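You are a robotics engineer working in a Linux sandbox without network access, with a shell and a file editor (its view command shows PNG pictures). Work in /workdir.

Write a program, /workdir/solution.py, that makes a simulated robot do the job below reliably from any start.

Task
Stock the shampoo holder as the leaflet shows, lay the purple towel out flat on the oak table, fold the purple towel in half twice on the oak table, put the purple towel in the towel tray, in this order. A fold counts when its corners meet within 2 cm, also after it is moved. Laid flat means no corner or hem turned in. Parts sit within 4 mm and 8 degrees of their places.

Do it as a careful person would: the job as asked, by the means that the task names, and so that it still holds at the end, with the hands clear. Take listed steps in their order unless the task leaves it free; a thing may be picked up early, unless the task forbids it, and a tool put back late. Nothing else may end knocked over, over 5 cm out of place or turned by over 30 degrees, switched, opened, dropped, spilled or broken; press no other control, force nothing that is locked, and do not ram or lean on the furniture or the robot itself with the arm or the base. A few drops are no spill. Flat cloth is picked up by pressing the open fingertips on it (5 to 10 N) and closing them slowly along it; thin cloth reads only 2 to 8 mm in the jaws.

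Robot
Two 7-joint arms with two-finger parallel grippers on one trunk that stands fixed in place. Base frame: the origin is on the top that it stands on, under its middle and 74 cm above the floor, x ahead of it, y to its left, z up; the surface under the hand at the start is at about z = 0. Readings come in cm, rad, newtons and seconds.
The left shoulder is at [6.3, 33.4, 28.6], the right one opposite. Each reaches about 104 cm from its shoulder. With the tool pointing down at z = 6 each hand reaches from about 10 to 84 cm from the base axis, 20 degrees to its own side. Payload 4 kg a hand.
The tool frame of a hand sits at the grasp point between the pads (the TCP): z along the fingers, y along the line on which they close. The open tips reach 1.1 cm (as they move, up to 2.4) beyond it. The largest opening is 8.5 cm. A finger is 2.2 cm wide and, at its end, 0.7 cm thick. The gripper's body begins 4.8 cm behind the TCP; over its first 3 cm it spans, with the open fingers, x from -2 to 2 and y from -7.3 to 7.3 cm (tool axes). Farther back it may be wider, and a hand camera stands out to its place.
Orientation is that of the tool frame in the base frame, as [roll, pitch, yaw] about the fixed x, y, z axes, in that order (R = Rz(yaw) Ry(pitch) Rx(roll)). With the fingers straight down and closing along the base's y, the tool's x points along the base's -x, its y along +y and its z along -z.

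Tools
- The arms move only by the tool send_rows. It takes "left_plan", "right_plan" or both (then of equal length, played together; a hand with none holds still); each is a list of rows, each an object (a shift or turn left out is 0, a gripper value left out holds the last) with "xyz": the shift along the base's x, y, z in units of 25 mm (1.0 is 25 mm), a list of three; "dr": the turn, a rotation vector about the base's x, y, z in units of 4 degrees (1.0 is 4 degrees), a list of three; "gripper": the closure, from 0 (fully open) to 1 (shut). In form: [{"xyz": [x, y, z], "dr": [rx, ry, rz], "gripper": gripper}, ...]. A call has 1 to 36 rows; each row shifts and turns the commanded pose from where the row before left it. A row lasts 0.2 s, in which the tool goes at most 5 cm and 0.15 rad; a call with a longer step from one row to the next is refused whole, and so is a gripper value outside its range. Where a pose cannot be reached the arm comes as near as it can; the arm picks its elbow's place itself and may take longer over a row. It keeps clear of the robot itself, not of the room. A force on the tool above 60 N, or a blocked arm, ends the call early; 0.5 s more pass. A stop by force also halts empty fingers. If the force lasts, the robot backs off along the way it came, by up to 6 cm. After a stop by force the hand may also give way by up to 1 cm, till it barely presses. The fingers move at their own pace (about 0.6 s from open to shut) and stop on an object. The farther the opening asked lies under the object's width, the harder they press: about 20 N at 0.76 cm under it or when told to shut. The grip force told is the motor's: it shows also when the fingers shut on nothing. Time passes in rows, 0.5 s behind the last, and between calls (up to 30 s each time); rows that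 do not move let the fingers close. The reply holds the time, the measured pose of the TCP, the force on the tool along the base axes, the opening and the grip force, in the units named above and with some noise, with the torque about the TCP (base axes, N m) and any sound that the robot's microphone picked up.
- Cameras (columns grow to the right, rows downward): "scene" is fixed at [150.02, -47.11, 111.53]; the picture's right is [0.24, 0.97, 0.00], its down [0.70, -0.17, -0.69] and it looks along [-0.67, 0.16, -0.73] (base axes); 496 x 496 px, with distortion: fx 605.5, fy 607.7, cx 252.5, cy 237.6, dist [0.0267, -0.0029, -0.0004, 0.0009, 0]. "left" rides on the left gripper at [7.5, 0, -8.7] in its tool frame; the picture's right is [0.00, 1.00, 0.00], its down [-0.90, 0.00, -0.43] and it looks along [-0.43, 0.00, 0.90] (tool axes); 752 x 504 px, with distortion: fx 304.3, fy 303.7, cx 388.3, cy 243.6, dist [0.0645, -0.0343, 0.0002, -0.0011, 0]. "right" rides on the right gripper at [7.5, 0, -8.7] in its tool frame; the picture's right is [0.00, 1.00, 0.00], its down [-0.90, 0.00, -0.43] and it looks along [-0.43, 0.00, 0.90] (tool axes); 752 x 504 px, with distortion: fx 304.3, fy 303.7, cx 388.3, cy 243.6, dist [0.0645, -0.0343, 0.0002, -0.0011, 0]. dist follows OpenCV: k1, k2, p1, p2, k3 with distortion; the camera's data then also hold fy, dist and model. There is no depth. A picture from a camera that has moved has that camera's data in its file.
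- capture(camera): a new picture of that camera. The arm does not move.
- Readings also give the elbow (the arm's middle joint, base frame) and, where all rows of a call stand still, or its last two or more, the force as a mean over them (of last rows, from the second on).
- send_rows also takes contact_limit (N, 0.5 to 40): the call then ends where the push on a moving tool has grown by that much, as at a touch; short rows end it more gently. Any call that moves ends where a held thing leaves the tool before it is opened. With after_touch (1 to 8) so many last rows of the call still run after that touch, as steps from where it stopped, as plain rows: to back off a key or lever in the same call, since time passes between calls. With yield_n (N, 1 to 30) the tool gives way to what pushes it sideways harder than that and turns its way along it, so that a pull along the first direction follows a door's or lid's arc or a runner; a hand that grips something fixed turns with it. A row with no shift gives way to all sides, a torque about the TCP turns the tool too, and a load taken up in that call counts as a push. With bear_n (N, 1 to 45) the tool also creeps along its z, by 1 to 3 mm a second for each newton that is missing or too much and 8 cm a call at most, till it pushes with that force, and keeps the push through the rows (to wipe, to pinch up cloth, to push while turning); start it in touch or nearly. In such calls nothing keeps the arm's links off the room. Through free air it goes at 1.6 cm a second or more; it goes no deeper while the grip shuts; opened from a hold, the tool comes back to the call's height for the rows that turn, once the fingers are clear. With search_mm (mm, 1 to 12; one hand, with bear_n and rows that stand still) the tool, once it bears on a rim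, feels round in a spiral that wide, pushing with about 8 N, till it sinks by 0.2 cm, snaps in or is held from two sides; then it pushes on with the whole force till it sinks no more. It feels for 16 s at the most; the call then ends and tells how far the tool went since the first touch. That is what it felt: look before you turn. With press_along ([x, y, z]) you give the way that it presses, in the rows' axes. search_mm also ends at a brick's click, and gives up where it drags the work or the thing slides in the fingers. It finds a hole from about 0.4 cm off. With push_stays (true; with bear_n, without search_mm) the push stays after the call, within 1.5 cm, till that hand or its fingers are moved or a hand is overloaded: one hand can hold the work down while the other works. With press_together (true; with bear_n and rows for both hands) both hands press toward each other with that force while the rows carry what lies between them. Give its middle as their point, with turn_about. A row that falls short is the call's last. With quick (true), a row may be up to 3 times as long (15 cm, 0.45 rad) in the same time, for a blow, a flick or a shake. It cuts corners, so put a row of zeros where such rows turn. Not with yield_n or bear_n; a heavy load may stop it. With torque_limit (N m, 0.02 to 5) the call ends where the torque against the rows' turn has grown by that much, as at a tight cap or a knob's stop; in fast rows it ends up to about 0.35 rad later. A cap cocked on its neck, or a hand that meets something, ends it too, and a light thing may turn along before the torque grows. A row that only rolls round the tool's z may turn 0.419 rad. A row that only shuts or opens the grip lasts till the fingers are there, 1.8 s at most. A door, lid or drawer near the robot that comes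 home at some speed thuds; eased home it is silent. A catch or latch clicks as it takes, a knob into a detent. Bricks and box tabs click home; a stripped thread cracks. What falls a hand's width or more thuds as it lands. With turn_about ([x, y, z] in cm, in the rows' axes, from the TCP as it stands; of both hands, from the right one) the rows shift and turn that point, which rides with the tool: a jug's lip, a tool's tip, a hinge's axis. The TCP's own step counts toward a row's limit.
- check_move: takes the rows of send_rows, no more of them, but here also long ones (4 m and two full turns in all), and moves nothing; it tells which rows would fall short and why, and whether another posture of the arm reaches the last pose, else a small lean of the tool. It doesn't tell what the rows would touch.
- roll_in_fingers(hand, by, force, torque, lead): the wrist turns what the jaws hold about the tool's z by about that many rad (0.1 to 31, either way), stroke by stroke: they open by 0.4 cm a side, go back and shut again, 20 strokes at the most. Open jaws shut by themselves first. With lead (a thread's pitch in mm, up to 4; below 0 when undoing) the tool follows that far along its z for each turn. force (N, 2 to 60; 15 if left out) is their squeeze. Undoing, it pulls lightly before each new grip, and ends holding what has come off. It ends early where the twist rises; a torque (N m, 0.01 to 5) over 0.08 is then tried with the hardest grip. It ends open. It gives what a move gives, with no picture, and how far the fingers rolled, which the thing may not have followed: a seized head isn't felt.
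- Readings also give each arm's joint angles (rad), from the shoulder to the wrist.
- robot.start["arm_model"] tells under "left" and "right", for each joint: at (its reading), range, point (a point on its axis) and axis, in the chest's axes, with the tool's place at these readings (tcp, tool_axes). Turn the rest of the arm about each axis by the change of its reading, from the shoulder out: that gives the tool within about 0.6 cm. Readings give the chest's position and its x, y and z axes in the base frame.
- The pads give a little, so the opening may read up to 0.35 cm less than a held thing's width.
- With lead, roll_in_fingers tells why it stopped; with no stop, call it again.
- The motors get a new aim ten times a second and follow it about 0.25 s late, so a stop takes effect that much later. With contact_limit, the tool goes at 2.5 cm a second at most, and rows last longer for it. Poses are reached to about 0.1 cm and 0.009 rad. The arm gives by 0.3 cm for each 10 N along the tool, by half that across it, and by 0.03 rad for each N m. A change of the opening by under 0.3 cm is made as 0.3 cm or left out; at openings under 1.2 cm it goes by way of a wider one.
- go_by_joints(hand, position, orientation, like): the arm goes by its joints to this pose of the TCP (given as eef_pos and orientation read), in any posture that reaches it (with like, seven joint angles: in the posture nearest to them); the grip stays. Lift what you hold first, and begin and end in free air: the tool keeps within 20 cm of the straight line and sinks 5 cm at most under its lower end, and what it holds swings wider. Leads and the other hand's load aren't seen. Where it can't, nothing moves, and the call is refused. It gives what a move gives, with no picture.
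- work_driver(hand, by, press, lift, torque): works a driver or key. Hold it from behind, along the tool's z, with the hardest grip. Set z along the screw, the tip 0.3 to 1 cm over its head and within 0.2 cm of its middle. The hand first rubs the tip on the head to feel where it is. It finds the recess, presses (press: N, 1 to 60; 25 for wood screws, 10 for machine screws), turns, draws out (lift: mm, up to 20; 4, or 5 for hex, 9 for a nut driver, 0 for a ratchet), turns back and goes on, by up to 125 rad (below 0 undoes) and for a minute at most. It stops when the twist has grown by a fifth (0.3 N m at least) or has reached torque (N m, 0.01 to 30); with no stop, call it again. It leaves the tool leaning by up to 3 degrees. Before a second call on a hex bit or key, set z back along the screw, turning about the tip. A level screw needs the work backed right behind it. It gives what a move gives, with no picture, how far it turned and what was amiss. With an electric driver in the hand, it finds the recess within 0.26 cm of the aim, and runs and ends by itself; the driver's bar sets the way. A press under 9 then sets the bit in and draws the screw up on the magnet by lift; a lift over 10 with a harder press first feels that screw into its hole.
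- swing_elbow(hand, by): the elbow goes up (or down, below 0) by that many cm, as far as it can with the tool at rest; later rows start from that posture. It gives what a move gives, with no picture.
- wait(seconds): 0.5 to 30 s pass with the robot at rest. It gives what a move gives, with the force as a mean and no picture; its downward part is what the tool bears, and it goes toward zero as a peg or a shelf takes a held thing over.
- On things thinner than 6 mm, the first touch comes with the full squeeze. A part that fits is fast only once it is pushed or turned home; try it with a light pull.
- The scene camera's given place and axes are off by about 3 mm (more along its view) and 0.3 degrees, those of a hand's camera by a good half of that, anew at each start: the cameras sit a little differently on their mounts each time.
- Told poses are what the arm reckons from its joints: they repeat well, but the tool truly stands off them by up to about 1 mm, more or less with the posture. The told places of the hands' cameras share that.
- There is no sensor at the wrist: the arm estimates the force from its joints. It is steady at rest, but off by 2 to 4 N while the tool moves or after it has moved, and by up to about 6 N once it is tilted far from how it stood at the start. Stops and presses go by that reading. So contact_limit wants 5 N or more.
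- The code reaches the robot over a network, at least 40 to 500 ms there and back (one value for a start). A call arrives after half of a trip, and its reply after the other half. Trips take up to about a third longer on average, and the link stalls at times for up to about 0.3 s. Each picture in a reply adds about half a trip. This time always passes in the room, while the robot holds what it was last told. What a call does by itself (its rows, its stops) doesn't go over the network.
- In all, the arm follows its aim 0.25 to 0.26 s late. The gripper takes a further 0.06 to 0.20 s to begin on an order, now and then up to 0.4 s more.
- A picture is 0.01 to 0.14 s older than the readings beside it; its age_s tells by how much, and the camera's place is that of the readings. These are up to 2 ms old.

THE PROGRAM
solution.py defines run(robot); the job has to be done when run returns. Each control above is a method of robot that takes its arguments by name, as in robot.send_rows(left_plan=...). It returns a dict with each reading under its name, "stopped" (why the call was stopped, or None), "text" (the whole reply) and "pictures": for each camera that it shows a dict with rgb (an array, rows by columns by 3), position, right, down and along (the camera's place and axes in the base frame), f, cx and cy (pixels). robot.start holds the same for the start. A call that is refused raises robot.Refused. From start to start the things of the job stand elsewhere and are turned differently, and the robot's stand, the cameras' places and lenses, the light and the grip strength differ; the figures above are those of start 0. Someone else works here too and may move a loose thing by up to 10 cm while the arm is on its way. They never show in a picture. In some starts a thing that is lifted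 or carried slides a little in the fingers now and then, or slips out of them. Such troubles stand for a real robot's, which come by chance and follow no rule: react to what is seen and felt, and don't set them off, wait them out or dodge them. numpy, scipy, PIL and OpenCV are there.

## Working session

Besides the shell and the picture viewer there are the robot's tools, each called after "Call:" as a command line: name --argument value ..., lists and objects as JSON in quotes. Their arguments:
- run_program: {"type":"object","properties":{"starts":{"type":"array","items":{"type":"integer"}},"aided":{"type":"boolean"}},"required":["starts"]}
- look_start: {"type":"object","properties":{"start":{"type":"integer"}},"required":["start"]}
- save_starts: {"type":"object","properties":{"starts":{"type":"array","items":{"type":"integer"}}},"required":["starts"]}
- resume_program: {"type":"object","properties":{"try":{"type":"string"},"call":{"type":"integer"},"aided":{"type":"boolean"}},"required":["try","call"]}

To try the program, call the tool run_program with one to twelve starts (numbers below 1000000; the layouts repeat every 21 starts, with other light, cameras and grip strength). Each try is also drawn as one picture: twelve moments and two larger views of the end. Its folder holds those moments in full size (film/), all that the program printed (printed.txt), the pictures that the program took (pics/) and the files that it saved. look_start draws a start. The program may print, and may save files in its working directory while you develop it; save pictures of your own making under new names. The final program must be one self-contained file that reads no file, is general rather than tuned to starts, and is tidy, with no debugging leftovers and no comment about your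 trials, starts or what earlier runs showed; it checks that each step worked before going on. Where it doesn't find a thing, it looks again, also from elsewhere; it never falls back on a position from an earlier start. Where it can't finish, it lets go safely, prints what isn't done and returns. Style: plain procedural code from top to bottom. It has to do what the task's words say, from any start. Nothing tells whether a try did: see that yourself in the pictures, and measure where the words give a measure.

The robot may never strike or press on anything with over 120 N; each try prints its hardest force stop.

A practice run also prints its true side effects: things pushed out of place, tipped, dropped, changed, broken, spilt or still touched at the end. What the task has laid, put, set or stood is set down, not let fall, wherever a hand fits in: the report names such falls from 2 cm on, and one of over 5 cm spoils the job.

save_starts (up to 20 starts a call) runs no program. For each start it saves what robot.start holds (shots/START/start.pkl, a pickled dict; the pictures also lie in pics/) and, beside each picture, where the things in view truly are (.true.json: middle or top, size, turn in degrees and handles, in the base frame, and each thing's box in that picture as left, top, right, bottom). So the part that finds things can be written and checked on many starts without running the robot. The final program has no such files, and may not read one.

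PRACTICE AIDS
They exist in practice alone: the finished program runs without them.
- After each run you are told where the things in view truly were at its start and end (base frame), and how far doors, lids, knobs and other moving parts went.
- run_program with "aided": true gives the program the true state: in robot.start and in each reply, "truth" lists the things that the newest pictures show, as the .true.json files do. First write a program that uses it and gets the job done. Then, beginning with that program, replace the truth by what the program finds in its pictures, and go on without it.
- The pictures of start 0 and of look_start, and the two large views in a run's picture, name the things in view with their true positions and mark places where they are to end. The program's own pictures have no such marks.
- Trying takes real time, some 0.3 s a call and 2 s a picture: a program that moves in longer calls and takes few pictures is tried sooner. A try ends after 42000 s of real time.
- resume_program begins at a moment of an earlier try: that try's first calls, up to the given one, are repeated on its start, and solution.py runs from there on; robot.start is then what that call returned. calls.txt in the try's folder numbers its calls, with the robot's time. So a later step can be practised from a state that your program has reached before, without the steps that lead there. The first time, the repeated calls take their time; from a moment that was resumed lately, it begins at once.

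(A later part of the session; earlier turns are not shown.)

```bash
cd /workdir; cat src/c_stock.py
```

```text
# ---------------------------------------------------------------- stocking the holder

def fit_holder(view, place):
    """The holder's place in a view, and the contrast, up to 1, along the worse pair of its edges."""
    view, corners = without(view, ['leaflet', 'holder'] + list(PARTS)), at_height(rectangle(HOLDER), PLATE)
    place = fit_place([view], 'dark', place, corners, 1.5, 0.18)[0]
    points, tangents, _ = polygon_outline(corners, 0.4)(None)
    outward = at_height(-normal(tangents), 0.0)
    (inner, seen), (outer, also) = [sample(view, 'dark', placed(place, points + step * outward)) for step in (-0.3, 0.3)]
    weights = abs(tangents[:, :2]).T * seen * also
    return place, (weights @ (inner - outer) / (weights.sum(1) + 1)).min()


def locate_holder(hand):
    """Notes exactly where the holder stands, and returns a view from straight above it."""
    for least in (0.58, 0.3, 0.3, 0.3, 0.3):
        before = world['holder']
        view = look_down(hand, before, 29)
        place, quality = fit_holder(view, before)
        log('holder', r1(place, 2), r1(quality, 2), TRUTH['shampoo holder']['centre'], TRUTH['shampoo holder']['yaw'])
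        if quality < least:
            views = [look_down(hand, before[:2] + 12 * direction(angle), 38) for angle in np.arange(3) * 2.1 + random.random()]
            nearby = length(GRID - before[:2]) < 25
            place = find_rectangle(from_above(views, 'dark', PLATE)[1] * nearby, from_above(views, 'oak')[1] * nearby, HOLDER, 2.0)[0]
            place[2] = before[2] + wrap(2 * (place[2] - before[2])) / 2
        note('holder', place)
        if quality >= least and length(place[:2] - before[:2]) < 2:
            return view
    raise Trouble('the holder was not found')


def calibrate(hand):
    """Looks at the holder from four sides, to learn how the camera sits and which way round the holder is."""
    locate_holder(hand)
    views, rows, seen = [], [np.eye(5)[2:] * 0.1], [np.zeros(3)]
    outline = polygon_outline(at_height(rectangle(HOLDER), PLATE), 0.4)
    for turn, tilt in ((0.9, -0.05), (2.4, -0.45), (3.9, -0.05), (5.4, -0.45)):
        headings = bearing(world['holder'][:2] - SHOULDER[hand][:2]) + turn + np.arange(-0.45, 0.5, 0.15)
        view = look_down(hand, world['holder'], 29, headings=headings, tilts=(tilt, -0.25, -0.5 - tilt))
        place, quality = fit_holder(view, world['holder'])
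        if quality > 0.3 and length(place[:2] - world['holder'][:2]) < 1:
            frame = at_height(place, 0.0), turned(place[2] * UP)
            view = without(view, ['leaflet'] + list(PARTS))
            seen.append(fit_outline([without(view, ['holder'])], 'dark', frame, outline, np.eye(6)[:3], 0.3, 0.18)[0][0])
            rows.append(np.c_[np.eye(3)[:, :2], -view['axes'].T])
            views.append((view, place))
    if len(views) < 3:
        raise Trouble('the holder was not seen well')
    solution = np.linalg.lstsq(np.vstack(rows), np.concatenate(seen), rcond=None)[0]
    log('calib', hand, r1(solution, 2), r1(np.std(np.vstack(rows) @ solution - np.concatenate(seen)), 3))
    state['mount', hand] = solution[2:]
    label = np.array([(x, y, PLATE) for x in np.linspace(-1.4, 1.4, 20) for y in (-6.55, -6.35, -6.15)])
    light = [sum(np.prod(sample(view, 'light', placed(place + (0, 0, flip), label)), 0).mean() for view, place in views)
             for flip in (0, np.pi)]
    log('label', r1(light, 2))
    note('holder', (*solution[:2], world['holder'][2] + np.pi * np.argmax(light)))


def in_seat(name, frame):
    return frame[1][2, 2] > 0.995 and length(frame[0] - at_height(seat(name), PLATE)) < 0.5


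def fit_loose_part(views, name, place):
    """The frame of a part near a place that may stand, lean or lie, and how well it fits."""
    part, views = PARTS[name], [without(view, ['leaflet']) for view in views]

    def agreement(points):
        values, seen = np.moveaxis([sample(view, part['colour'], points) for view in views], 1, 0)
        return (values * seen).sum(0) / np.maximum(seen.sum(0), 2)

    points = np.concatenate([at_height(GRID[length(GRID - place) < 12], height) for height in np.arange(0.5, 11)])
    votes = agreement(points)
    centre, fits = points[votes >= 0.85 * votes.max()].mean(0), []
    for azimuth, lean in [(0, 0)] + [(azimuth, lean) for lean in (0.5, 1.1, 1.6, 2.2, 2.9) for azimuth in HEADINGS[::2]]:
        rotation = turned(azimuth * UP) @ turned((0, lean, 0))
        start = centre - np.mean(part['coloured']) * rotation[:, 2], rotation
        freedoms = np.vstack([np.eye(6)[:3], np.c_[np.zeros((2, 3)), rotation.T[:2]]])
        (origin, rotation), quality = fit_part(views, name, start, freedoms, 2.0)
        lowest = min(origin[2] + end * rotation[2, 2] - radius * length(rotation[:2, 2]) for radius, *ends in part['sections'] for end in ends)
        afloat = max(-lowest, lowest - (3.0 if within(world['holder'], HOLDER, origin) > -4 else 0.8), 0)
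        colour = agreement(origin + np.outer(part['coloured'], rotation[:, 2])).mean()
        fits.append((quality + 0.5 * colour - 0.2 * afloat + 0.15 * (rotation[2, 2] > 0.99), origin, rotation))
    score, origin, rotation = max(fits, key=lambda fit: fit[0])
    log('search', name, r1(score, 2), r1(centre), r1(origin, 2), r1(rotation[:, 2], 2), 'centre', r1(origin + rotation[:, 2] * part['sections'][-1][2] / 2), tr(name))
    if rotation[2, 2] < 0.99:
        return (origin, rotation), score
    gaps = {thing: length(origin[:2] - seat(thing)) for thing in PARTS}
    levels = [0.0] if within(world['holder'], HOLDER, origin) < -1 else [PARTS[thing]['ring'][1] for thing in PARTS if gaps[thing] < 6]
    levels = [PLATE] if gaps[name] < 0.7 else levels + [PLATE] * (min(gaps.values()) < 1.2 or not levels)
    return fit_part(views, name, upright(origin, min(levels, key=lambda level: abs(level - origin[2]))), SLIDE, 0.6)[0], score


def search_part(name):
    """Finds a part that has been moved or has fallen: first near to where it was, then on the whole table."""
    for wide in (False, True, True):
        views = tour(0.15) if wide else [look_down(hand_near(frames[name][0]), frames[name][0], 36)]
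        place, score = spot_part(views, name)
        if score > 0.12:
            hand = hand_near(place)
            views = [look_down(hand, place + 11 * direction(angle), 28) for angle in np.arange(4) * np.pi / 2 + random.random()]
            frame, score = fit_loose_part(views, name, place)
            if score > 0.7:
                note_part(name, frame)
                (stocked.add if in_seat(name, frame) else stocked.discard)(name)
                lost.discard(name)
                return
    raise Trouble(f'the {name} was not found')


def locate_part(hand, name):
    """Notes exactly where an upright part is."""
    for _ in range(3):
        origin = frames[name][0]
        view = look_down(hand, origin, origin[2] + PARTS[name]['sections'][-1][2] + 17)
        frame, quality = fit_crown(view, name, fit_part([view], name, frames[name], SLIDE)[0])
        log('nadir', r1(frame[0], 2), r1(quality, 2), tr(name))
        if quality < 0.55:
            break
        note_part(name, frame)
        if length(frame[0] - origin) < 1.5:
            return
    if state['setbacks'] < 2:
        raise Trouble(f'the {name} was not seen where it was')


def grip_position(name, frame, rotation):
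    """Where the TCP is when the pads hold a part."""
    width, height = PARTS[name]['grip']
    return frame[0] + height * frame[1][:, 2] - (fingertip(width) - 1.1) * rotation[..., 2]


def rise_to_clear(name):
    """How far above its grip the hand must be for the fingertips to clear a part."""
    return max(PARTS[name]['sections'][-1][2] - PARTS[name]['grip'][1], 2.0) + 3.0


def finger_gap():
    """How much wider than a part the fingers open to take it; less once roomier ways have failed."""
    return 2.4 if state['setbacks'] < 2 else 1.3


def grip_room(hand, name, frame, rotations, gap):
    """How roomy each way of holding a part is, on the straight way down to it; below 0 it does not work."""
    positions = np.array([grip_position(name, frame, rotations) + rise * UP for rise in range(0, 11, 2)])
    path = positions, np.broadcast_to(rotations, (6, *rotations.shape))
    free = clearance(hand, path, PARTS[name]['grip'][0] + gap, ignore=[name, 'towel'], alone=True).min(0)
    reach, least = slack(hand, *path).min(0), 0.1 - 0.2 * min(state['setbacks'], 4)
    return np.minimum(free - least, 3.0) + np.minimum(reach, 4.0) / 2 - 20 * (np.maximum(least - free, 0) + np.maximum(-reach, 0))


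def lies(name):
    return frames[name][1][2, 2] < np.cos(0.9)


def frame_to_grip(name):
    """A part's frame; for one that lies, a frame that leans by just as much as the hand is to turn it."""
    (origin, rotation), height = frames[name], PARTS[name]['grip'][1]
    if not lies(name):
        return frames[name]
    lean = min(np.arccos(max(rotation[2, 2], -1)) - PARTS[name]['settles'], 1.55)
    pads = np.maximum(origin + height * rotation[:, 2], (-np.inf, -np.inf, 1.9))
    rotation = turned(bearing(rotation[:, 2]) * UP) @ turned((0, lean, 0))
    return pads - height * rotation[:, 2], rotation


def plan_part(name, hands):
    """How to stand a part in its seat, or else on a bare place: (hand, rotation to take, target, rotation to put), or None."""
    frame = frame_to_grip(name)
    axis = frame[1][:, 2]
    lean, tilts = np.arccos(np.clip(axis[2], -1, 1)), np.arange(-1.5, 1.51 if lies(name) else 0.8, 0.15)
    takes = puts = np.array([[tool(heading, tilt) for heading in HEADINGS] for tilt in tilts])
    if lean > 0:
        takes = np.array([[tool(bearing(axis), tilt - lean), tool(bearing(axis) + np.pi, tilt + lean)] for tilt in tilts])
    take_room = {hand: grip_room(hand, name, frame, takes, finger_gap()) for hand in hands}
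    for target in ([] if lies(name) else [at_height(seat(name), PLATE)]) + free_spots(name, frame[0]):
        plans = []
        for hand in hands:
            for k in np.flatnonzero(take_room[hand].max(1) > 0):
                put_room = grip_room(hand, name, upright(target, target[2]), puts[k], 1.6)
                score = take_room[hand][k].max() + put_room.max() - 3 * abs(tilts[k]) + 3 * (('mount', hand) in state)
                if put_room.max() > 0:
                    plans.append((score + random.normal(0, min(state['setbacks'], 2)), hand,
                                  takes[k, take_room[hand][k].argmax()], target, puts[k, put_room.argmax()]))
        if plans:
            best = max(plans, key=lambda plan: plan[0])
            log('plan', name, best[1], r1(best[0]), r1(target), r1(best[2][:, 2], 2), r1(best[4][:, 2], 2))
            return best[1:]
    log('no plan', name)
    return None


def free_spots(name, near):
    """Some bare places on the table with room for a part and the hand, the nearest first."""
    cells = at_height(GRID[::8, ::8].reshape(-1, 2), 0.0)
    boxes = stand_boxes() + [box for thing in blocks if thing != name for box in blocks[thing]]
    free = (within(world['table'], TABLE, cells) > 9) & (box_distance(cells, boxes) > 8) & (within(world['tray'], TRAY, cells) < 0)
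    return sorted(cells[free], key=lambda cell: length(cell[:2] - near[:2]))[:40:4]


def view_in_hand(hand):
    """A view of the hand's camera, in the tool frame."""
    view, (position, rotation) = look(hand), pose(hand)
    return dict(view, position=(view['position'] - position) @ rotation, axes=view['axes'] @ rotation)


def follow_slide(name, held, before, after):
    """The frame of a held part after it may have slid, from matching its looks in two views."""
    origin, rotation = held
    rays = np.stack(np.meshgrid(np.arange(-0.3, 0.3, 0.01), np.arange(-0.3, 0.6, 0.01), 1.0), -1).reshape(-1, 3) @ before['axes']
    depths = np.arange(6.0, 22.0, 0.1)
    inside = in_sections((before['position'] - origin + depths[:, None, None] * rays) @ rotation, PARTS[name]['sections'], 0.15)
    skin = (before['position'] + depths[inside.argmax(0), None] * rays)[inside.any(0)]
    skin = skin[sample(before, 'edge', skin)[1] > 0]
    pads = origin + PARTS[name]['grip'][1] * rotation[:, 2]

    def moved(points, change):
        return pads + (change[0], 0, change[1]) + (points - pads) @ turned((0, change[2] / 4, 0)).T

    def pattern(view, points):
        values = np.array([sample(view, layer, points)[0] for layer in ('edges', 'colour')])
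        return unit(values - values.mean(1, keepdims=True))

    def mismatch(change):
        return 0.05 * length(change) - (wanted * pattern(after, moved(skin, change))).sum()

    change = np.zeros(3)
    for blur in (6.0, 3.0, 1.5):
        for view in (before, after):
            view['edges'] = cv2.GaussianBlur(np.sqrt(view['edge']), (0, 0), blur)
            view['colour'] = cv2.GaussianBlur(view[PARTS[name]['colour']], (0, 0), blur)
        wanted, simplex = pattern(before, skin), change + np.eye(4)[:, 1:] * blur / 8
        change = optimize.minimize(mismatch, change, method='Nelder-Mead',
                                   options=dict(initial_simplex=simplex, xatol=0.02, fatol=0.001)).x
    log('slide', r1(change, 2), r1([mismatch(np.zeros(3)), mismatch(change)], 2))
    if length(change) < 0.35 or mismatch(np.zeros(3)) - mismatch(change) < 0.4:
        return held
    return moved(origin, change), turned((0, change[2] / 4, 0)) @ rotation


def pick_part(hand, name, frame, rotation):
    """Grips a part and lifts it a little; returns its frame in the tool frame and a view of it there."""
    width = PARTS[name]['grip'][0]
    position = grip_position(name, frame, rotation)
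    travel(hand, (position + rise_to_clear(name) * UP, rotation), width + finger_gap())
    seen, quality = fit_part([look(hand)], name, frames[name], SLIDE, 1.0)
    log('pre', r1(seen[0] - frames[name][0], 2), r1(quality, 2), tr(name))
    if quality < 0.3 or length(seen[0] - frames[name][0]) > 0.7:
        raise Trouble(f'the {name} is no longer where it was')
    if not move({hand: [(position, rotation)]}, 0.5, contact_limit=8):
        raise Trouble(f'the fingers met something on the way down to the {name}')
    set_opening([hand], width - 0.9)
    log('grip', opening(hand), rel(hand, name))
    if abs(opening(hand) - width + 0.1) > 0.45:
        raise Trouble(f'the {name} is not in the fingers')
    position, rotation = pose(hand)
    held = (frame[0] - position) @ rotation, rotation.T @ frame[1]
    held[0][1] = -PARTS[name]['grip'][1] * held[1][1, 2]
    view = view_in_hand(hand)
    if not move({hand: [(position + 4 * UP, rotation)]}, 1.5):
        raise Trouble(f'the {name} slipped')
    return held, view


def standing(held, foot, rotation):
    """The pose, near to a rotation, in which a held part stands upright on a point."""
    axis = rotation @ held[1][:, 2]
    rotation = turned(np.cross(axis, UP)) @ rotation
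    return foot - rotation @ held[0], rotation


def part_load(name, held):
    return np.array([(*(held[0] + height * held[1][:, 2]), 0, radius) for radius, bottom, top in PARTS[name]['sections']
                     for height in np.arange(bottom + radius / 2, top + radius / 2, 1.5)])


def bring_part(hand, name, held, view, target, rotation):
    """Carries a held part over a point and lowers it till it touches; returns its frame in the hand."""
    load = part_load(name, held)
    low, high = (standing(held, at_height(target, height), rotation) for height in (5.0, 14.0))
    try:
        travel(hand, low, load=load, ignore=[name], step=2.5)
    except Trouble:
        if not holds(hand, name):
            raise
        travel(hand, high, load=load, ignore=[name], step=2.5)
        move({hand: [low]}, 1.5)
    held = follow_slide(name, held, view, view_in_hand(hand))
    log('hover', rel(hand, name), r1(held[0] + held[1][:, 2] * PARTS[name]['sections'][-1][2] / 2, 2), r1(target, 2), true_seat(name))
    if holds(hand, name) and move({hand: [standing(held, at_height(target, 4.0), rotation)]}, 1.0):
        move({hand: [standing(held, target - 0.7 * UP, rotation)]}, 0.25, contact_limit=6)
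    if not holds(hand, name):
        raise Trouble(f'the {name} slipped')
    return held


def holds(hand, name):
    return abs(opening(hand) - PARTS[name]['grip'][0] + 0.1) < 0.5


def release_part(hand, name):
    set_opening([hand], PARTS[name]['grip'][0] + 1.6)
    position, rotation = pose(hand)
    move({hand: [(position + rise_to_clear(name) * UP, rotation)]}, 2.0)


def plan_shift(name):
    """How to lay a lying part on a bare place with its top toward the arm: (hand, frame and rotation to take, pose to put)."""
    (origin, rotation), height = frame_to_grip(name), PARTS[name]['grip'][1]
    tilts, best = np.arange(-1.05, 1.1, 0.15), (0.0,)
    takes = np.array([tool(bearing(rotation[:, 2]) + flip, tilt) for flip in (0, np.pi) for tilt in tilts])
    for hand, slide in itertools.product(HANDS, np.arange(0, height - 2, 2.0)):
        frame = origin - slide * rotation[:, 2], rotation
        take_room = grip_room(hand, name, frame, takes, finger_gap()) - abs(np.tile(tilts, 2))
        take = takes[take_room.argmax()]
        for spot in free_spots(name, SHOULDER[hand] + (50, 0, 0))[:5] if take_room.max() > -1 else []:
            for astray in np.arange(-2, 4) * np.pi / 3:
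                spin = turned((bearing(SHOULDER[hand] - spot) + astray - bearing(rotation[:, 2])) * UP)
                laid = spot + 1.9 * UP - height * spin @ rotation[:, 2], spin @ rotation
                put_room = grip_room(hand, name, laid, spin @ take, 1.6)
                score = 10 + take_room.max() + min(put_room, 3) - 2 * abs(astray) - 0.3 * slide
                if put_room > 0 and score > best[0]:
                    best = score, hand, frame, take, (grip_position(name, laid, spin @ take), spin @ take)
    if len(best) == 1:
        raise Trouble(f'there is no room to take the {name}')
    return best[1:]


def shift_part(name):
    """Moves a part that cannot be stood up where it lies."""
    hand, frame, take, (position, rotation) = plan_shift(name)
    log('shift', hand, r1(position), r1(take[:, 2], 2), r1(rotation[:, 2], 2))
    park(other(hand))
    held = pick_part(hand, name, frame, take)[0]
    travel(hand, (position + 6 * UP, rotation), load=part_load(name, held), ignore=[name], step=2.5)
    move({hand: [(position - 0.5 * UP, rotation)]}, 0.4, contact_limit=6)
    release_part(hand, name)
    note_part(name, (position + rotation @ held[0], rotation @ held[1]))
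    lost.add(name)


def stock_part(hand, name):
    """Takes a part to its seat; one that lies or is awkward to hold is stood on a bare place instead."""
    if frames[name][1][2, 2] == 1:
        locate_part(hand, name)
    plan = plan_part(name, [hand])
    if plan is None and lies(name):
        return shift_part(name)
    if plan is None:
        raise Trouble(f'there is no room to take the {name}')
    _, take, target, put = plan
    held, view = pick_part(hand, name, frame_to_grip(name), take)
    now = bring_part(hand, name, held, view, target, put)

    def sunk():
        return (pose(hand)[0] + pose(hand)[1] @ now[0])[2] < (PLATE + PARTS[name]['ring'][1]) / 2

    log('down', r1(pose(hand)[0] + pose(hand)[1] @ now[0], 2), r1(force(hand)), rel(hand, name))
    if target[2] > 0 and not sunk():
        call('send_rows', **{hand + '_plan': [{}] * 3}, bear_n=8, search_mm=7, press_along=[0, 0, -1])
        log('SEARCH', r1(pose(hand)[0] + pose(hand)[1] @ now[0], 2), r1(force(hand)), rel(hand, name))
        if not sunk():
            move({hand: [(pose(hand)[0] + 3 * UP, pose(hand)[1])]}, 1.0)
            target = max(free_spots(name, target), key=lambda spot: grip_room(hand, name, upright(spot), put, 1.6))
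            bring_part(hand, name, held, view, target, put)
    release_part(hand, name)
    if lies(name):
        lost.add(name)
    note_part(name, upright(target, target[2]))
    log('left', tr(name), true_seat(name))
    if target[2] > 0:
        stocked.add(name)
        state['setbacks'] = 0


def let_go_of_part(name):
    """After a mishap: sets down what a hand may still hold, and counts the part as lost."""
    for hand in [hand for hand in HANDS if opening(hand) < OPEN - 0.5]:
        position, rotation = pose(hand)
        if holds(hand, name):
            with suppress(Trouble):
                spot = at_height(free_spots(name, position)[0], 14.0)
                travel(hand, (spot, rotation), load=np.array([(0, 0, 2, drop, 3.0) for drop in (0, 4)]), ignore=[name], step=2.5)
            move({hand: [(at_height(pose(hand)[0], 2.0), pose(hand)[1])]}, 0.5, contact_limit=6)
        frames[name] = upright(pose(hand)[0])
        if pose(hand)[0][2] < 24:
            release_part(hand, name)
    blocks.pop(name, None)
    lost.add(name)


def check_holder(hand):
    """Notes where the holder stands now, and counts as lost each part that no longer sits in its seat."""
    park(other(hand))
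    if ('mount', hand) not in state:
        calibrate(hand)
    view = locate_holder(hand)
    for name in stocked:
        frame, quality = fit_crown(view, name, frames[name])
        log('check', name, r1(length(frame[0] - frames[name][0]), 2), r1(quality, 2))
        if quality < 0.35 or not in_seat(name, frame):
            lost.add(name)


def stock_holder():
    """Seats the parts in the leaflet's order, checking all that are seated each time."""
    hand = min(HANDS, key=lambda hand: length(world['holder'][:2] - SHOULDER[hand][:2]))
    for _ in range(30):
        name = None
        try:
            searched = set(lost)
            for part in searched:
                search_part(part)
            missing = [part for part in PARTS if part not in stocked]
            plan = plan_part(missing[0], HANDS) if missing else None
            hand = plan[0] if plan else hand
            check_holder(hand)
            lost.difference_update(searched)
            if not lost and not missing:
                return
            if not lost:
                name = missing[0]
                stock_part(hand, name)
        except Trouble as trouble:
            log('TROUBLE', trouble, name and tr(name))
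            state['setbacks'] += 1
            if name:
                let_go_of_part(name)
            draw_back()
    raise Trouble('a part would not go into its seat')
```

```bash
cd /workdir; cat src/a_core.py
```

```text
"""Stock the shampoo holder, then flatten, fold and put away the purple towel.

Lengths are in cm, angles in rad. A pose is (position, rotation matrix) of a hand's TCP;
a path is the same pair with one more leading axis.
"""
import itertools
from collections import Counter
from contextlib import suppress

import cv2
import numpy as np
from scipy import ndimage, optimize
from scipy.spatial.transform import Rotation

HANDS = ('left', 'right')
SIDE = {'left': 1, 'right': -1}
SHOULDER = {'left': np.array([6.0, 33.0, 28.6]), 'right': np.array([6.0, -33.0, 28.6])}
UPPER_ARM, FOREARM, HAND_LENGTH = 42.08, 31.43, 30.95
CAMERA = np.array([7.5, 0.0, -8.7])
OPEN = 8.5
HEADINGS = np.radians(np.arange(0, 360, 15))
UP = np.array([0.0, 0.0, 1.0])

state = {}       # the robot and its latest readings
world = {}       # name -> (x, y, yaw) of each thing as last seen
frames = {}      # name -> (foot, rotation) of each part for the holder, with z along its axis
blocks = {}      # name -> rounded boxes (x, y, yaw, half length, half width, radius, top) to keep clear of
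stocked = set()  # the parts that sit in the holder
lost = set()     # the parts that have to be looked for
random = np.random.default_rng(0)


class Trouble(Exception):
    """A step did not go as planned."""


class Spoiled(Trouble):
    """The folds are not good enough, so the towel has to be laid out anew."""


# ---------------------------------------------------------------- geometry

def wrap(angle):
    return (angle + np.pi) % (2 * np.pi) - np.pi


def length(v):
    return np.linalg.norm(v, axis=-1)


def unit(v):
    return v / np.maximum(length(v), 1e-9)[..., None]


def direction(angle):
    return np.stack([np.cos(angle), np.sin(angle)], -1)


def bearing(v):
    return np.arctan2(v[..., 1], v[..., 0])


def normal(v):
    return np.stack([-v[..., 1], v[..., 0]], -1)


def at_height(xy, z):
    xy = np.asarray(xy, float)[..., :2]
    return np.concatenate([xy, np.broadcast_to(z, xy.shape[:-1])[..., None]], -1)


def placed(place, points):
    """Points given in a thing's own frame, in the base frame."""
    points = np.array(points, float)
    axis = direction(place[2])
    points[..., :2] = place[:2] + points[..., :1] * axis + points[..., 1:2] * normal(axis)
    return points


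def rectangle(size):
    return np.array([[1, 1], [-1, 1], [-1, -1], [1, -1]]) * np.array(size) / 2


def turned(vector):
    return Rotation.from_rotvec(vector).as_matrix()


def tool(heading, tilt=0.0, roll=0.0):
    """Fingers down, camera facing along heading; tilt swings the fingers forward, roll to the left."""
    return Rotation.from_euler('ZXY', [heading, roll, np.pi - tilt]).as_matrix()


def heading_of(rotation):
    return bearing(rotation[..., :2, 1]) - np.pi / 2


def fingertip(opening):
    """How far the tips reach beyond the TCP at this opening."""
    return 5.7 * np.sqrt(1 - ((opening / 2 - 0.6) / 5.7) ** 2) - 3.3


# ---------------------------------------------------------------- reach and clearance

def pose(hand):
    reading = state['reading']
    rotation = Rotation.from_euler('xyz', reading[hand + '_orientation']).as_matrix()
    return np.array(reading[hand + '_eef_pos'], float), rotation


def opening(hand):
    return state['reading'][hand + '_width']


def force(hand):
    return np.array(state['reading'][hand + '_force'], float)


def posture(hand, position, rotation):
    """Elbow, wrist, shoulder-to-wrist span, wrist bend and wrist twist with the elbow up."""
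    axis = rotation[..., 2]
    wrist = position - HAND_LENGTH * axis
    span = length(wrist - SHOULDER[hand])
    along = unit(wrist - SHOULDER[hand])
    ahead = np.clip((UPPER_ARM ** 2 - FOREARM ** 2 + span ** 2) / (2 * span), 0, UPPER_ARM)[..., None]
    elbow = SHOULDER[hand] + ahead * along + np.sqrt(UPPER_ARM ** 2 - ahead ** 2) * unit(UP - along[..., 2:] * along)
    forearm = unit(wrist - elbow)
    bend = np.arccos(np.clip((forearm * axis).sum(-1), -1, 1))
    hinge = np.cross(forearm, axis)
    twist = np.arctan2((hinge * rotation[..., 0]).sum(-1), (hinge * rotation[..., 1]).sum(-1))
    return elbow, wrist, span, bend, -twist % (2 * np.pi)


def slack(hand, position, rotation):
    """How far inside the arm's limits each pose lies, roughly in cm; below 0 it is out of reach."""
    _, wrist, span, bend, twist = posture(hand, position, rotation)
    offset = wrist - SHOULDER[hand]
    return np.minimum.reduce([71.5 - span, span - 26.0, 30 * (1.97 - bend), 30 * (bend - 0.3),
                              20 * (np.pi - 0.3 - abs(twist - np.pi)),
                              length(offset[..., :2]) - 14.0, 20 * (2.4 - abs(bearing(offset)))])


def hand_spheres(width):
    """Spheres (x, y, z, radius) in the tool frame that cover fingers, body, camera and wrist."""
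    tip = fingertip(width)
    half = [(0.55, width / 2 + 0.35, tip - 0.6, 0.6), (-0.55, width / 2 + 0.35, tip - 0.6, 0.6),
            (0, width / 2 + 0.4, tip - 2.2, 1.15), (0, width / 2 + 0.9, tip - 4.2, 1.6),
            (0, 0.25 * width + 3.2, -4.6, 1.7), (0, 0.12 * width + 4.3, -6.8, 2.1), (0, 1.6, -6.8, 2.1),
            (7.8, 3.0, -10.2, 2.3)]
    middle = [(7.8, 0, -10.2, 2.3), (5.0, 0, -12.5, 2.5), (0, 0, -11.0, 4.2)]
    middle += [(0, 0, -z, 4.7) for z in (15, 19, 23, 27, 31)]
    return np.array(half + [(x, -y, z, r) for x, y, z, r in half] + middle)


def spheres(hand, position, rotation, width, load=None):
    """Centres and radii for hand, load and arm at each pose, and how many of them are not on the arm.

    A load is rows of (x, y, z in the tool frame, drop straight down from there, radius)."""
    own = np.insert(hand_spheres(width), 3, 0.0, axis=1)
    own = own if load is None else np.vstack([own, load])
    centres = position[..., None, :] + own[:, :3] @ np.swapaxes(rotation, -1, -2) - own[:, 3:4] * UP
    elbow, wrist = (joint[..., None, :] for joint in posture(hand, position, rotation)[:2])
    forearm = wrist + (elbow - wrist) * np.linspace(0.2, 1, 5)[:, None]
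    upper_arm = elbow + (SHOULDER[hand] - elbow) * np.linspace(0.12, 0.84, 7)[:, None]
    return np.concatenate([centres, forearm, upper_arm], -2), np.r_[own[:, 4], [4.8] * 5, [5.0] * 7], len(own)


def box_distance(points, boxes):
    """Distance of each point from the nearest of the rounded boxes."""
    x, y, yaw, half_x, half_y, radius, top = np.array(boxes, float).T
    dx, dy = points[..., :1] - x, points[..., 1:2] - y
    a = abs(dx * np.cos(yaw) + dy * np.sin(yaw)) - half_x
    b = abs(dy * np.cos(yaw) - dx * np.sin(yaw)) - half_y
    side = np.hypot(np.maximum(a, 0), np.maximum(b, 0)) + np.minimum(np.maximum(a, b), 0) - radius
    above = points[..., 2:] - top
    return (np.hypot(np.maximum(side, 0), np.maximum(above, 0)) + np.minimum(np.maximum(side, above), 0)).min(-1)


def stand_boxes(hands=HANDS):
    """The robot's camera post and the feet of the given arms."""
    feet = [(*SHOULDER[hand][:2], 0, 0, 0, 5.5, 35) for hand in hands]
    return [(0, 0, 0, 0, 0, 6.0, 16), (0, 0, 0, 0, 0, 3.5, 150)] + feet


def other(hand):
    return HANDS[1 - HANDS.index(hand)]


def arms_apart(first, second):
    gaps = length(first[0][..., :, None, :] - second[0][..., None, :, :]) - first[1][:, None] - second[1]
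    return gaps.min((-1, -2))


def clearance(hand, path, width, load=None, ignore=(), alone=False):
    """The least gap to things, the stand and (unless alone) the other arm at each pose."""
    centres, radii, count = spheres(hand, *path, width, load)
    boxes = stand_boxes([other(hand)]) + [box for name in blocks if name not in ignore for box in blocks[name]]
    gap = (box_distance(centres, boxes) - radii).min(-1)
    gap = np.minimum(gap, (box_distance(centres, stand_boxes([hand])[-1:]) - radii)[..., :count].min(-1))
    gap = np.minimum(gap, (centres[..., 2] - radii)[..., radii > 2].min(-1))
    if not alone:
        resting = spheres(other(hand), *pose(other(hand)), opening(other(hand)))
        gap = np.minimum(gap, arms_apart((centres, radii), resting) - 3.0)
    return gap


def leaned(hand, position, rotation, wanted=1.0):
    """The pose leaned outward or inward just enough to be within reach."""
    angles = np.array(sorted(np.arange(-0.6, 1.25, 0.05), key=abs))
    axis = at_height(-normal(unit((position - SHOULDER[hand])[:2])), 0.0)
    options = turned(angles[:, None] * axis) @ rotation
    room = slack(hand, position[None], options)
    return position, options[np.argmax(np.minimum(room, wanted))]


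# ---------------------------------------------------------------- motion

def through(routes, step=4.0):
    """Paths of equal length through the way poses of each hand, none turning past the wrist's stop."""
    paths = {hand: ([], []) for hand in routes}
    for leg in range(len(next(iter(routes.values()))) - 1):
        moves, count = {}, 1
        for hand, poses in routes.items():
            ends = poses[leg:leg + 2]
            joints = [posture(hand, *end) for end in ends]
            start, goal = (bearing(wrist - SHOULDER[hand]) + twist for _, wrist, _, _, twist in joints)
            spin = goal - start + wrap(heading_of(ends[1][1]) - heading_of(ends[0][1]) - goal + start)
            rest = Rotation.from_matrix(turned(-spin * UP) @ ends[1][1] @ ends[0][1].T).as_rotvec()
            moves[hand] = spin, rest
            count = max(count, length(ends[1][0] - ends[0][0]) / step, np.hypot(spin, length(rest)) / 0.135)
        share = np.linspace(0, 1, int(np.ceil(count)) + 1)[1:, None]
        for hand, (spin, rest) in moves.items():
            (start, rotation), (goal, _) = routes[hand][leg:leg + 2]
            paths[hand][0].append(start + share * (goal - start))
            paths[hand][1].append(turned(share * spin * UP) @ turned(share * rest) @ rotation)
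    return {hand: (np.concatenate(path[0]), np.concatenate(path[1])) for hand, path in paths.items()}


def path_through(hand, poses, step=4.0):
    return through({hand: poses}, step)[hand]


def call(control, **arguments):
    try:
        reply = getattr(state['robot'], control)(**arguments)
    except state['robot'].Refused as refusal:
        raise Trouble(f'{control} was refused: {refusal}')
    if 'left_eef_pos' in reply:
        state['reading'] = reply
    return reply


def play(paths, widths=None, **options):
    """Sends the paths, with an opening for each row if given; tells whether they ran to their end."""
    plans = {}
    for hand, (positions, rotations) in paths.items():
        here, facing = pose(hand)
        shifts = np.diff(np.vstack([here, positions]), axis=0) / 2.5
        before = np.concatenate([facing[None], rotations[:-1]])
        turns = Rotation.from_matrix(rotations @ np.swapaxes(before, 1, 2)).as_rotvec(degrees=True) / 4
        plans[hand] = [{'xyz': shift.tolist(), 'dr': turn.tolist()} for shift, turn in zip(shifts, turns)]
        if widths is not None:
            for row, width in zip(plans[hand], np.broadcast_to(widths, len(shifts))):
                row['gripper'] = float(np.clip(1 - width / OPEN, 0, 1))
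    for first in range(0, len(next(iter(plans.values()))), 36):
        reply = call('send_rows', **{hand + '_plan': rows[first:first + 36] for hand, rows in plans.items()}, **options)
        for hand, (positions, rotations) in paths.items():
            here, facing = pose(hand)
            last = min(first + 36, len(positions)) - 1
            astray = Rotation.from_matrix(facing @ rotations[last].T).magnitude()
            if reply['stopped'] or length(here - positions[last]) > 1.5 or astray > 0.12:
                return False
    return True


def move(routes, step=3.0, width=None, **options):
    """Moves each hand straight from where it is through its way poses."""
    return play(through({hand: [pose(hand)] + poses for hand, poses in routes.items()}, step), width, **options)


def set_opening(hands, width):
    row = {'gripper': float(np.clip(1 - width / OPEN, 0, 1))}
    call('send_rows', **{hand + '_plan': [row] for hand in hands})


def detours(hand, start, goal):
    """Ever more roundabout lists of way poses between two poses."""
    def lifted(end, height, shift=(0.0, 0.0)):
        return leaned(hand, at_height(end[0][:2] + shift, max(height, end[0][2])), end[1])

    yield []
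    for height in (10, 16, 22, 28, 34, 40, 46):
        yield [lifted(start, height), lifted(goal, height)]
    for _ in range(250):
        height = random.uniform(12, 48)
        positions, rotations = path_through(hand, [start, goal])
        middle = (start[0] + goal[0]) / 2, rotations[len(rotations) // 2]
        yield [lifted(start, random.uniform(0, height), random.normal(0, 3, 2)),
               lifted(middle, height, random.normal(0, 14, 2)),
               lifted(goal, random.uniform(0, height), random.normal(0, 3, 2))]


def route(hand, start, goal, width, load=None, ignore=(), step=4.0):
    """A path that is within reach and clear of everything, or None."""
    ends = np.array([start[0], goal[0]]), np.array([start[1], goal[1]])
    end_gaps, end_slack = clearance(hand, ends, width, load, ignore), slack(hand, *ends)
    if arms_apart(spheres(hand, *goal, width), spheres(other(hand), *pose(other(hand)), opening(other(hand)))) < 1.5:
        return None
    for ways in detours(hand, start, goal):
        positions, rotations = path = path_through(hand, [start] + ways + [goal], min(step, 2.5))
        if slack(hand, *path).min() < min(0, end_slack.min() - 0.3):
            continue
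        from_ends = length(positions[:, None] - ends[0])
        needed = np.minimum(2.5, (end_gaps - 0.3 + 0.2 * from_ends).min(1))
        if (clearance(hand, path, width, load, ignore) >= needed).all():
            return path_through(hand, [start] + ways + [goal], step)
    return None


def raise_elbow(hand):
    """The elbow drifts sideways as the wrist turns; this brings it back to the top, where all plans assume it."""
    off = posture(hand, *pose(hand))[0] - state['reading'][hand + '_elbow']
    if length(off) > 9:
        t = state['reading']['clock']
        call('swing_elbow', hand=hand, by=float(off[2] + 1))
        log('   elbow', r1(off), r1(posture(hand, *pose(hand))[0] - state['reading'][hand + '_elbow']), r1(state['reading']['clock'] - t))


def travel(hand, goal, width=None, load=None, ignore=(), step=4.0):
    """Takes a hand round all obstacles to a pose, setting its opening on the way if one is given."""
    path = route(hand, pose(hand), goal, max(opening(hand), width or 0), load, ignore, step)
    if path is None:
        raise Trouble(f'the {hand} hand has no free way')
    for first in range(0, len(path[0]), 14):
        raise_elbow(hand)
        if not play({hand: [part[first:first + 14] for part in path]}, width):
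            raise Trouble(f'the {hand} hand did not arrive')
    raise_elbow(hand)


def overhead(hand, azimuth, radius=42.0, height=42.0, tilt=-0.45):
    """A high pose, its azimuth counted toward the arm's own side."""
    azimuth *= SIDE[hand]
    return at_height(SHOULDER[hand][:2] + radius * direction(azimuth), height), tool(azimuth + np.pi, tilt)


def contorted(hand):
    """Whether the shoulder has swung through to its other posture, which lies close to the joints' stops."""
    return abs(state['reading'][hand + '_joint angles'][2]) > 1.6


def park(hand):
    goal = overhead(hand, 0.7, radius=38.0, height=38.0, tilt=-0.2)
    if length(pose(hand)[0] - goal[0]) > 1:
        travel(hand, goal, OPEN)
    if contorted(hand):
        log('   contorted', hand)
        straighten(hand, goal)


def straighten(hand, goal):
    """Lifts a hand clear, then goes to a high pose in the elbow-up posture that all plans assume."""
    position, rotation = pose(hand)
    if position[2] < 36:
        inward = unit(position - SHOULDER[hand])[:2] * np.clip(length((position - SHOULDER[hand])[:2]) - 55, 0, 6)
        move({hand: [(at_height(position[:2] - inward, 37.0), rotation)]})
    elbow, wrist, span, bend, twist = posture(hand, *goal)
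    flex = np.arccos((span ** 2 - UPPER_ARM ** 2 - FOREARM ** 2) / (2 * UPPER_ARM * FOREARM))
    joints = [-SIDE[hand] * bearing(wrist - SHOULDER[hand]), np.arccos(unit(elbow - SHOULDER[hand])[2]),
              0, flex, 0, bend, SIDE[hand] * (np.pi - twist)]
    call('go_by_joints', hand=hand, position=goal[0].tolist(), like=[float(angle) for angle in joints],
         orientation=Rotation.from_matrix(goal[1]).as_euler('xyz').tolist())


def draw_back():
    """Takes both hands up and out of the way, by their joints if no planned way gets them there."""
    for hand in sorted(HANDS, key=lambda hand: -pose(hand)[0][2]):
        try:
            park(hand)
        except Trouble:
            with suppress(Trouble):
                straighten(hand, overhead(hand, *SURVEY[0]))
```

```bash
cd /workdir; sed -n 40,56p runs/056_start164/calls.txt | cut -c1-900; ls runs/056_start164 | head -20; ls runs/056_start164/film | head -20
```

```text
40 72.4 s capture
41 75.7 s send_rows
42 75.7 s capture
43 77.9 s send_rows
44 78.0 s capture
45 81.9 s send_rows
46 83.1 s send_rows
47 83.2 s check_move
48 83.2 s capture
49 84.5 s send_rows
50 86.3 s send_rows
51 87.5 s send_rows
52 89.6 s send_rows
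53 93.6 s send_rows
54 96.6 s send_rows
55 96.7 s capture
56 99.5 s send_rows
calls.txt
film
film.png
log.txt
pics
printed.txt
shot001.pkl
shot002.pkl
shot003.pkl
shot004.pkl
shot005.pkl
shot006.pkl
shot007.pkl
shot008.pkl
shot009.pkl
shot010.pkl
shot011.pkl
shot012.pkl
shot013.pkl
shot014.pkl
00_0s.png
01_30s.png
02_61s.png
03_87s.png
04_131s.png
05_172s.png
06_249s.png
07_314s.png
08_454s.png
09_564s.png
10_742s.png
11_785s.png
```

View /workdir/runs/056_start164/film.png

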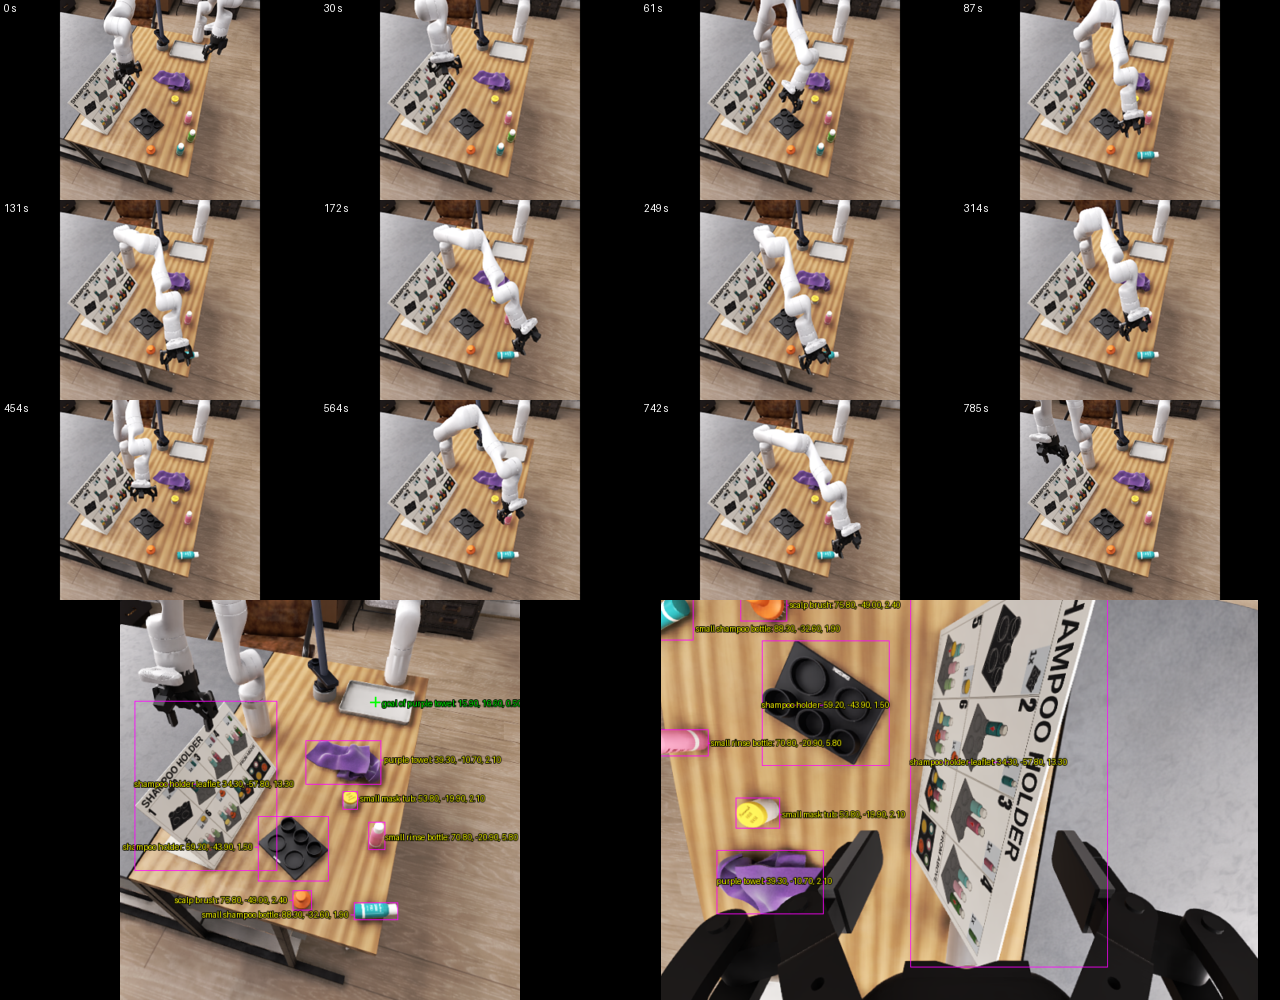

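```bash
cd /workdir; grep -l "held thing left the tool" runs/0[3-5]*/log.txt | while read f; do echo "$f: $(grep -m3 -A1 'held thing left' $f | grep TROUBLE | cut -c1-150 | head -2 | tr '\n' '|')"; done | head -50; ls -d runs/0[3-5]* | wc -l
```

```text
runs/038_start13/log.txt: 
runs/046_start13/log.txt: 
runs/048_start13/log.txt: 
runs/053_start2/log.txt: [320] TROUBLE the towel slipped|
runs/055_start147/log.txt: [138] TROUBLE the rinse bottle slipped [[83.6, -37.2, 5.8], ('tilt', 1), ('foot_top_z', [0.0, 11.6])]|[289] TROUBLE the right hand did not arrive [[48.4, -19.2, 2.4], ('tilt', 0), ('foot_top_z', [0.0, 4.7])]|
runs/055_start154/log.txt: [229] TROUBLE the right hand did not arrive [[51.2, -56.5, 2.7], ('tilt', 153), ('foot_top_z', [-0.8, 6.2])]|[352] TROUBLE the right hand did not arrive [[72.9, -22.4, 2.5], ('tilt', 2), ('foot_top_z', [0.0, 5.0])]|
runs/055_start155/log.txt: [283] TROUBLE the scalp brush slipped [[66.0, -33.2, 2.4], ('tilt', 0), ('foot_top_z', [0.0, 4.7])]|
runs/056_start162/log.txt: [97] TROUBLE the right hand did not arrive [[84.1, -23.7, 5.8], ('tilt', 0), ('foot_top_z', [0.0, 11.5])]|[150] TROUBLE the right hand did not arrive [[55.3, -32.2, 8.8], ('tilt', 2), ('foot_top_z', [3.0, 14.6])]|
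runs/056_start164/log.txt: [86] TROUBLE the right hand did not arrive [[86.1, -31.5, 1.9], ('tilt', 90), ('foot_top_z', [-0.3, 4.1])]|
71
```

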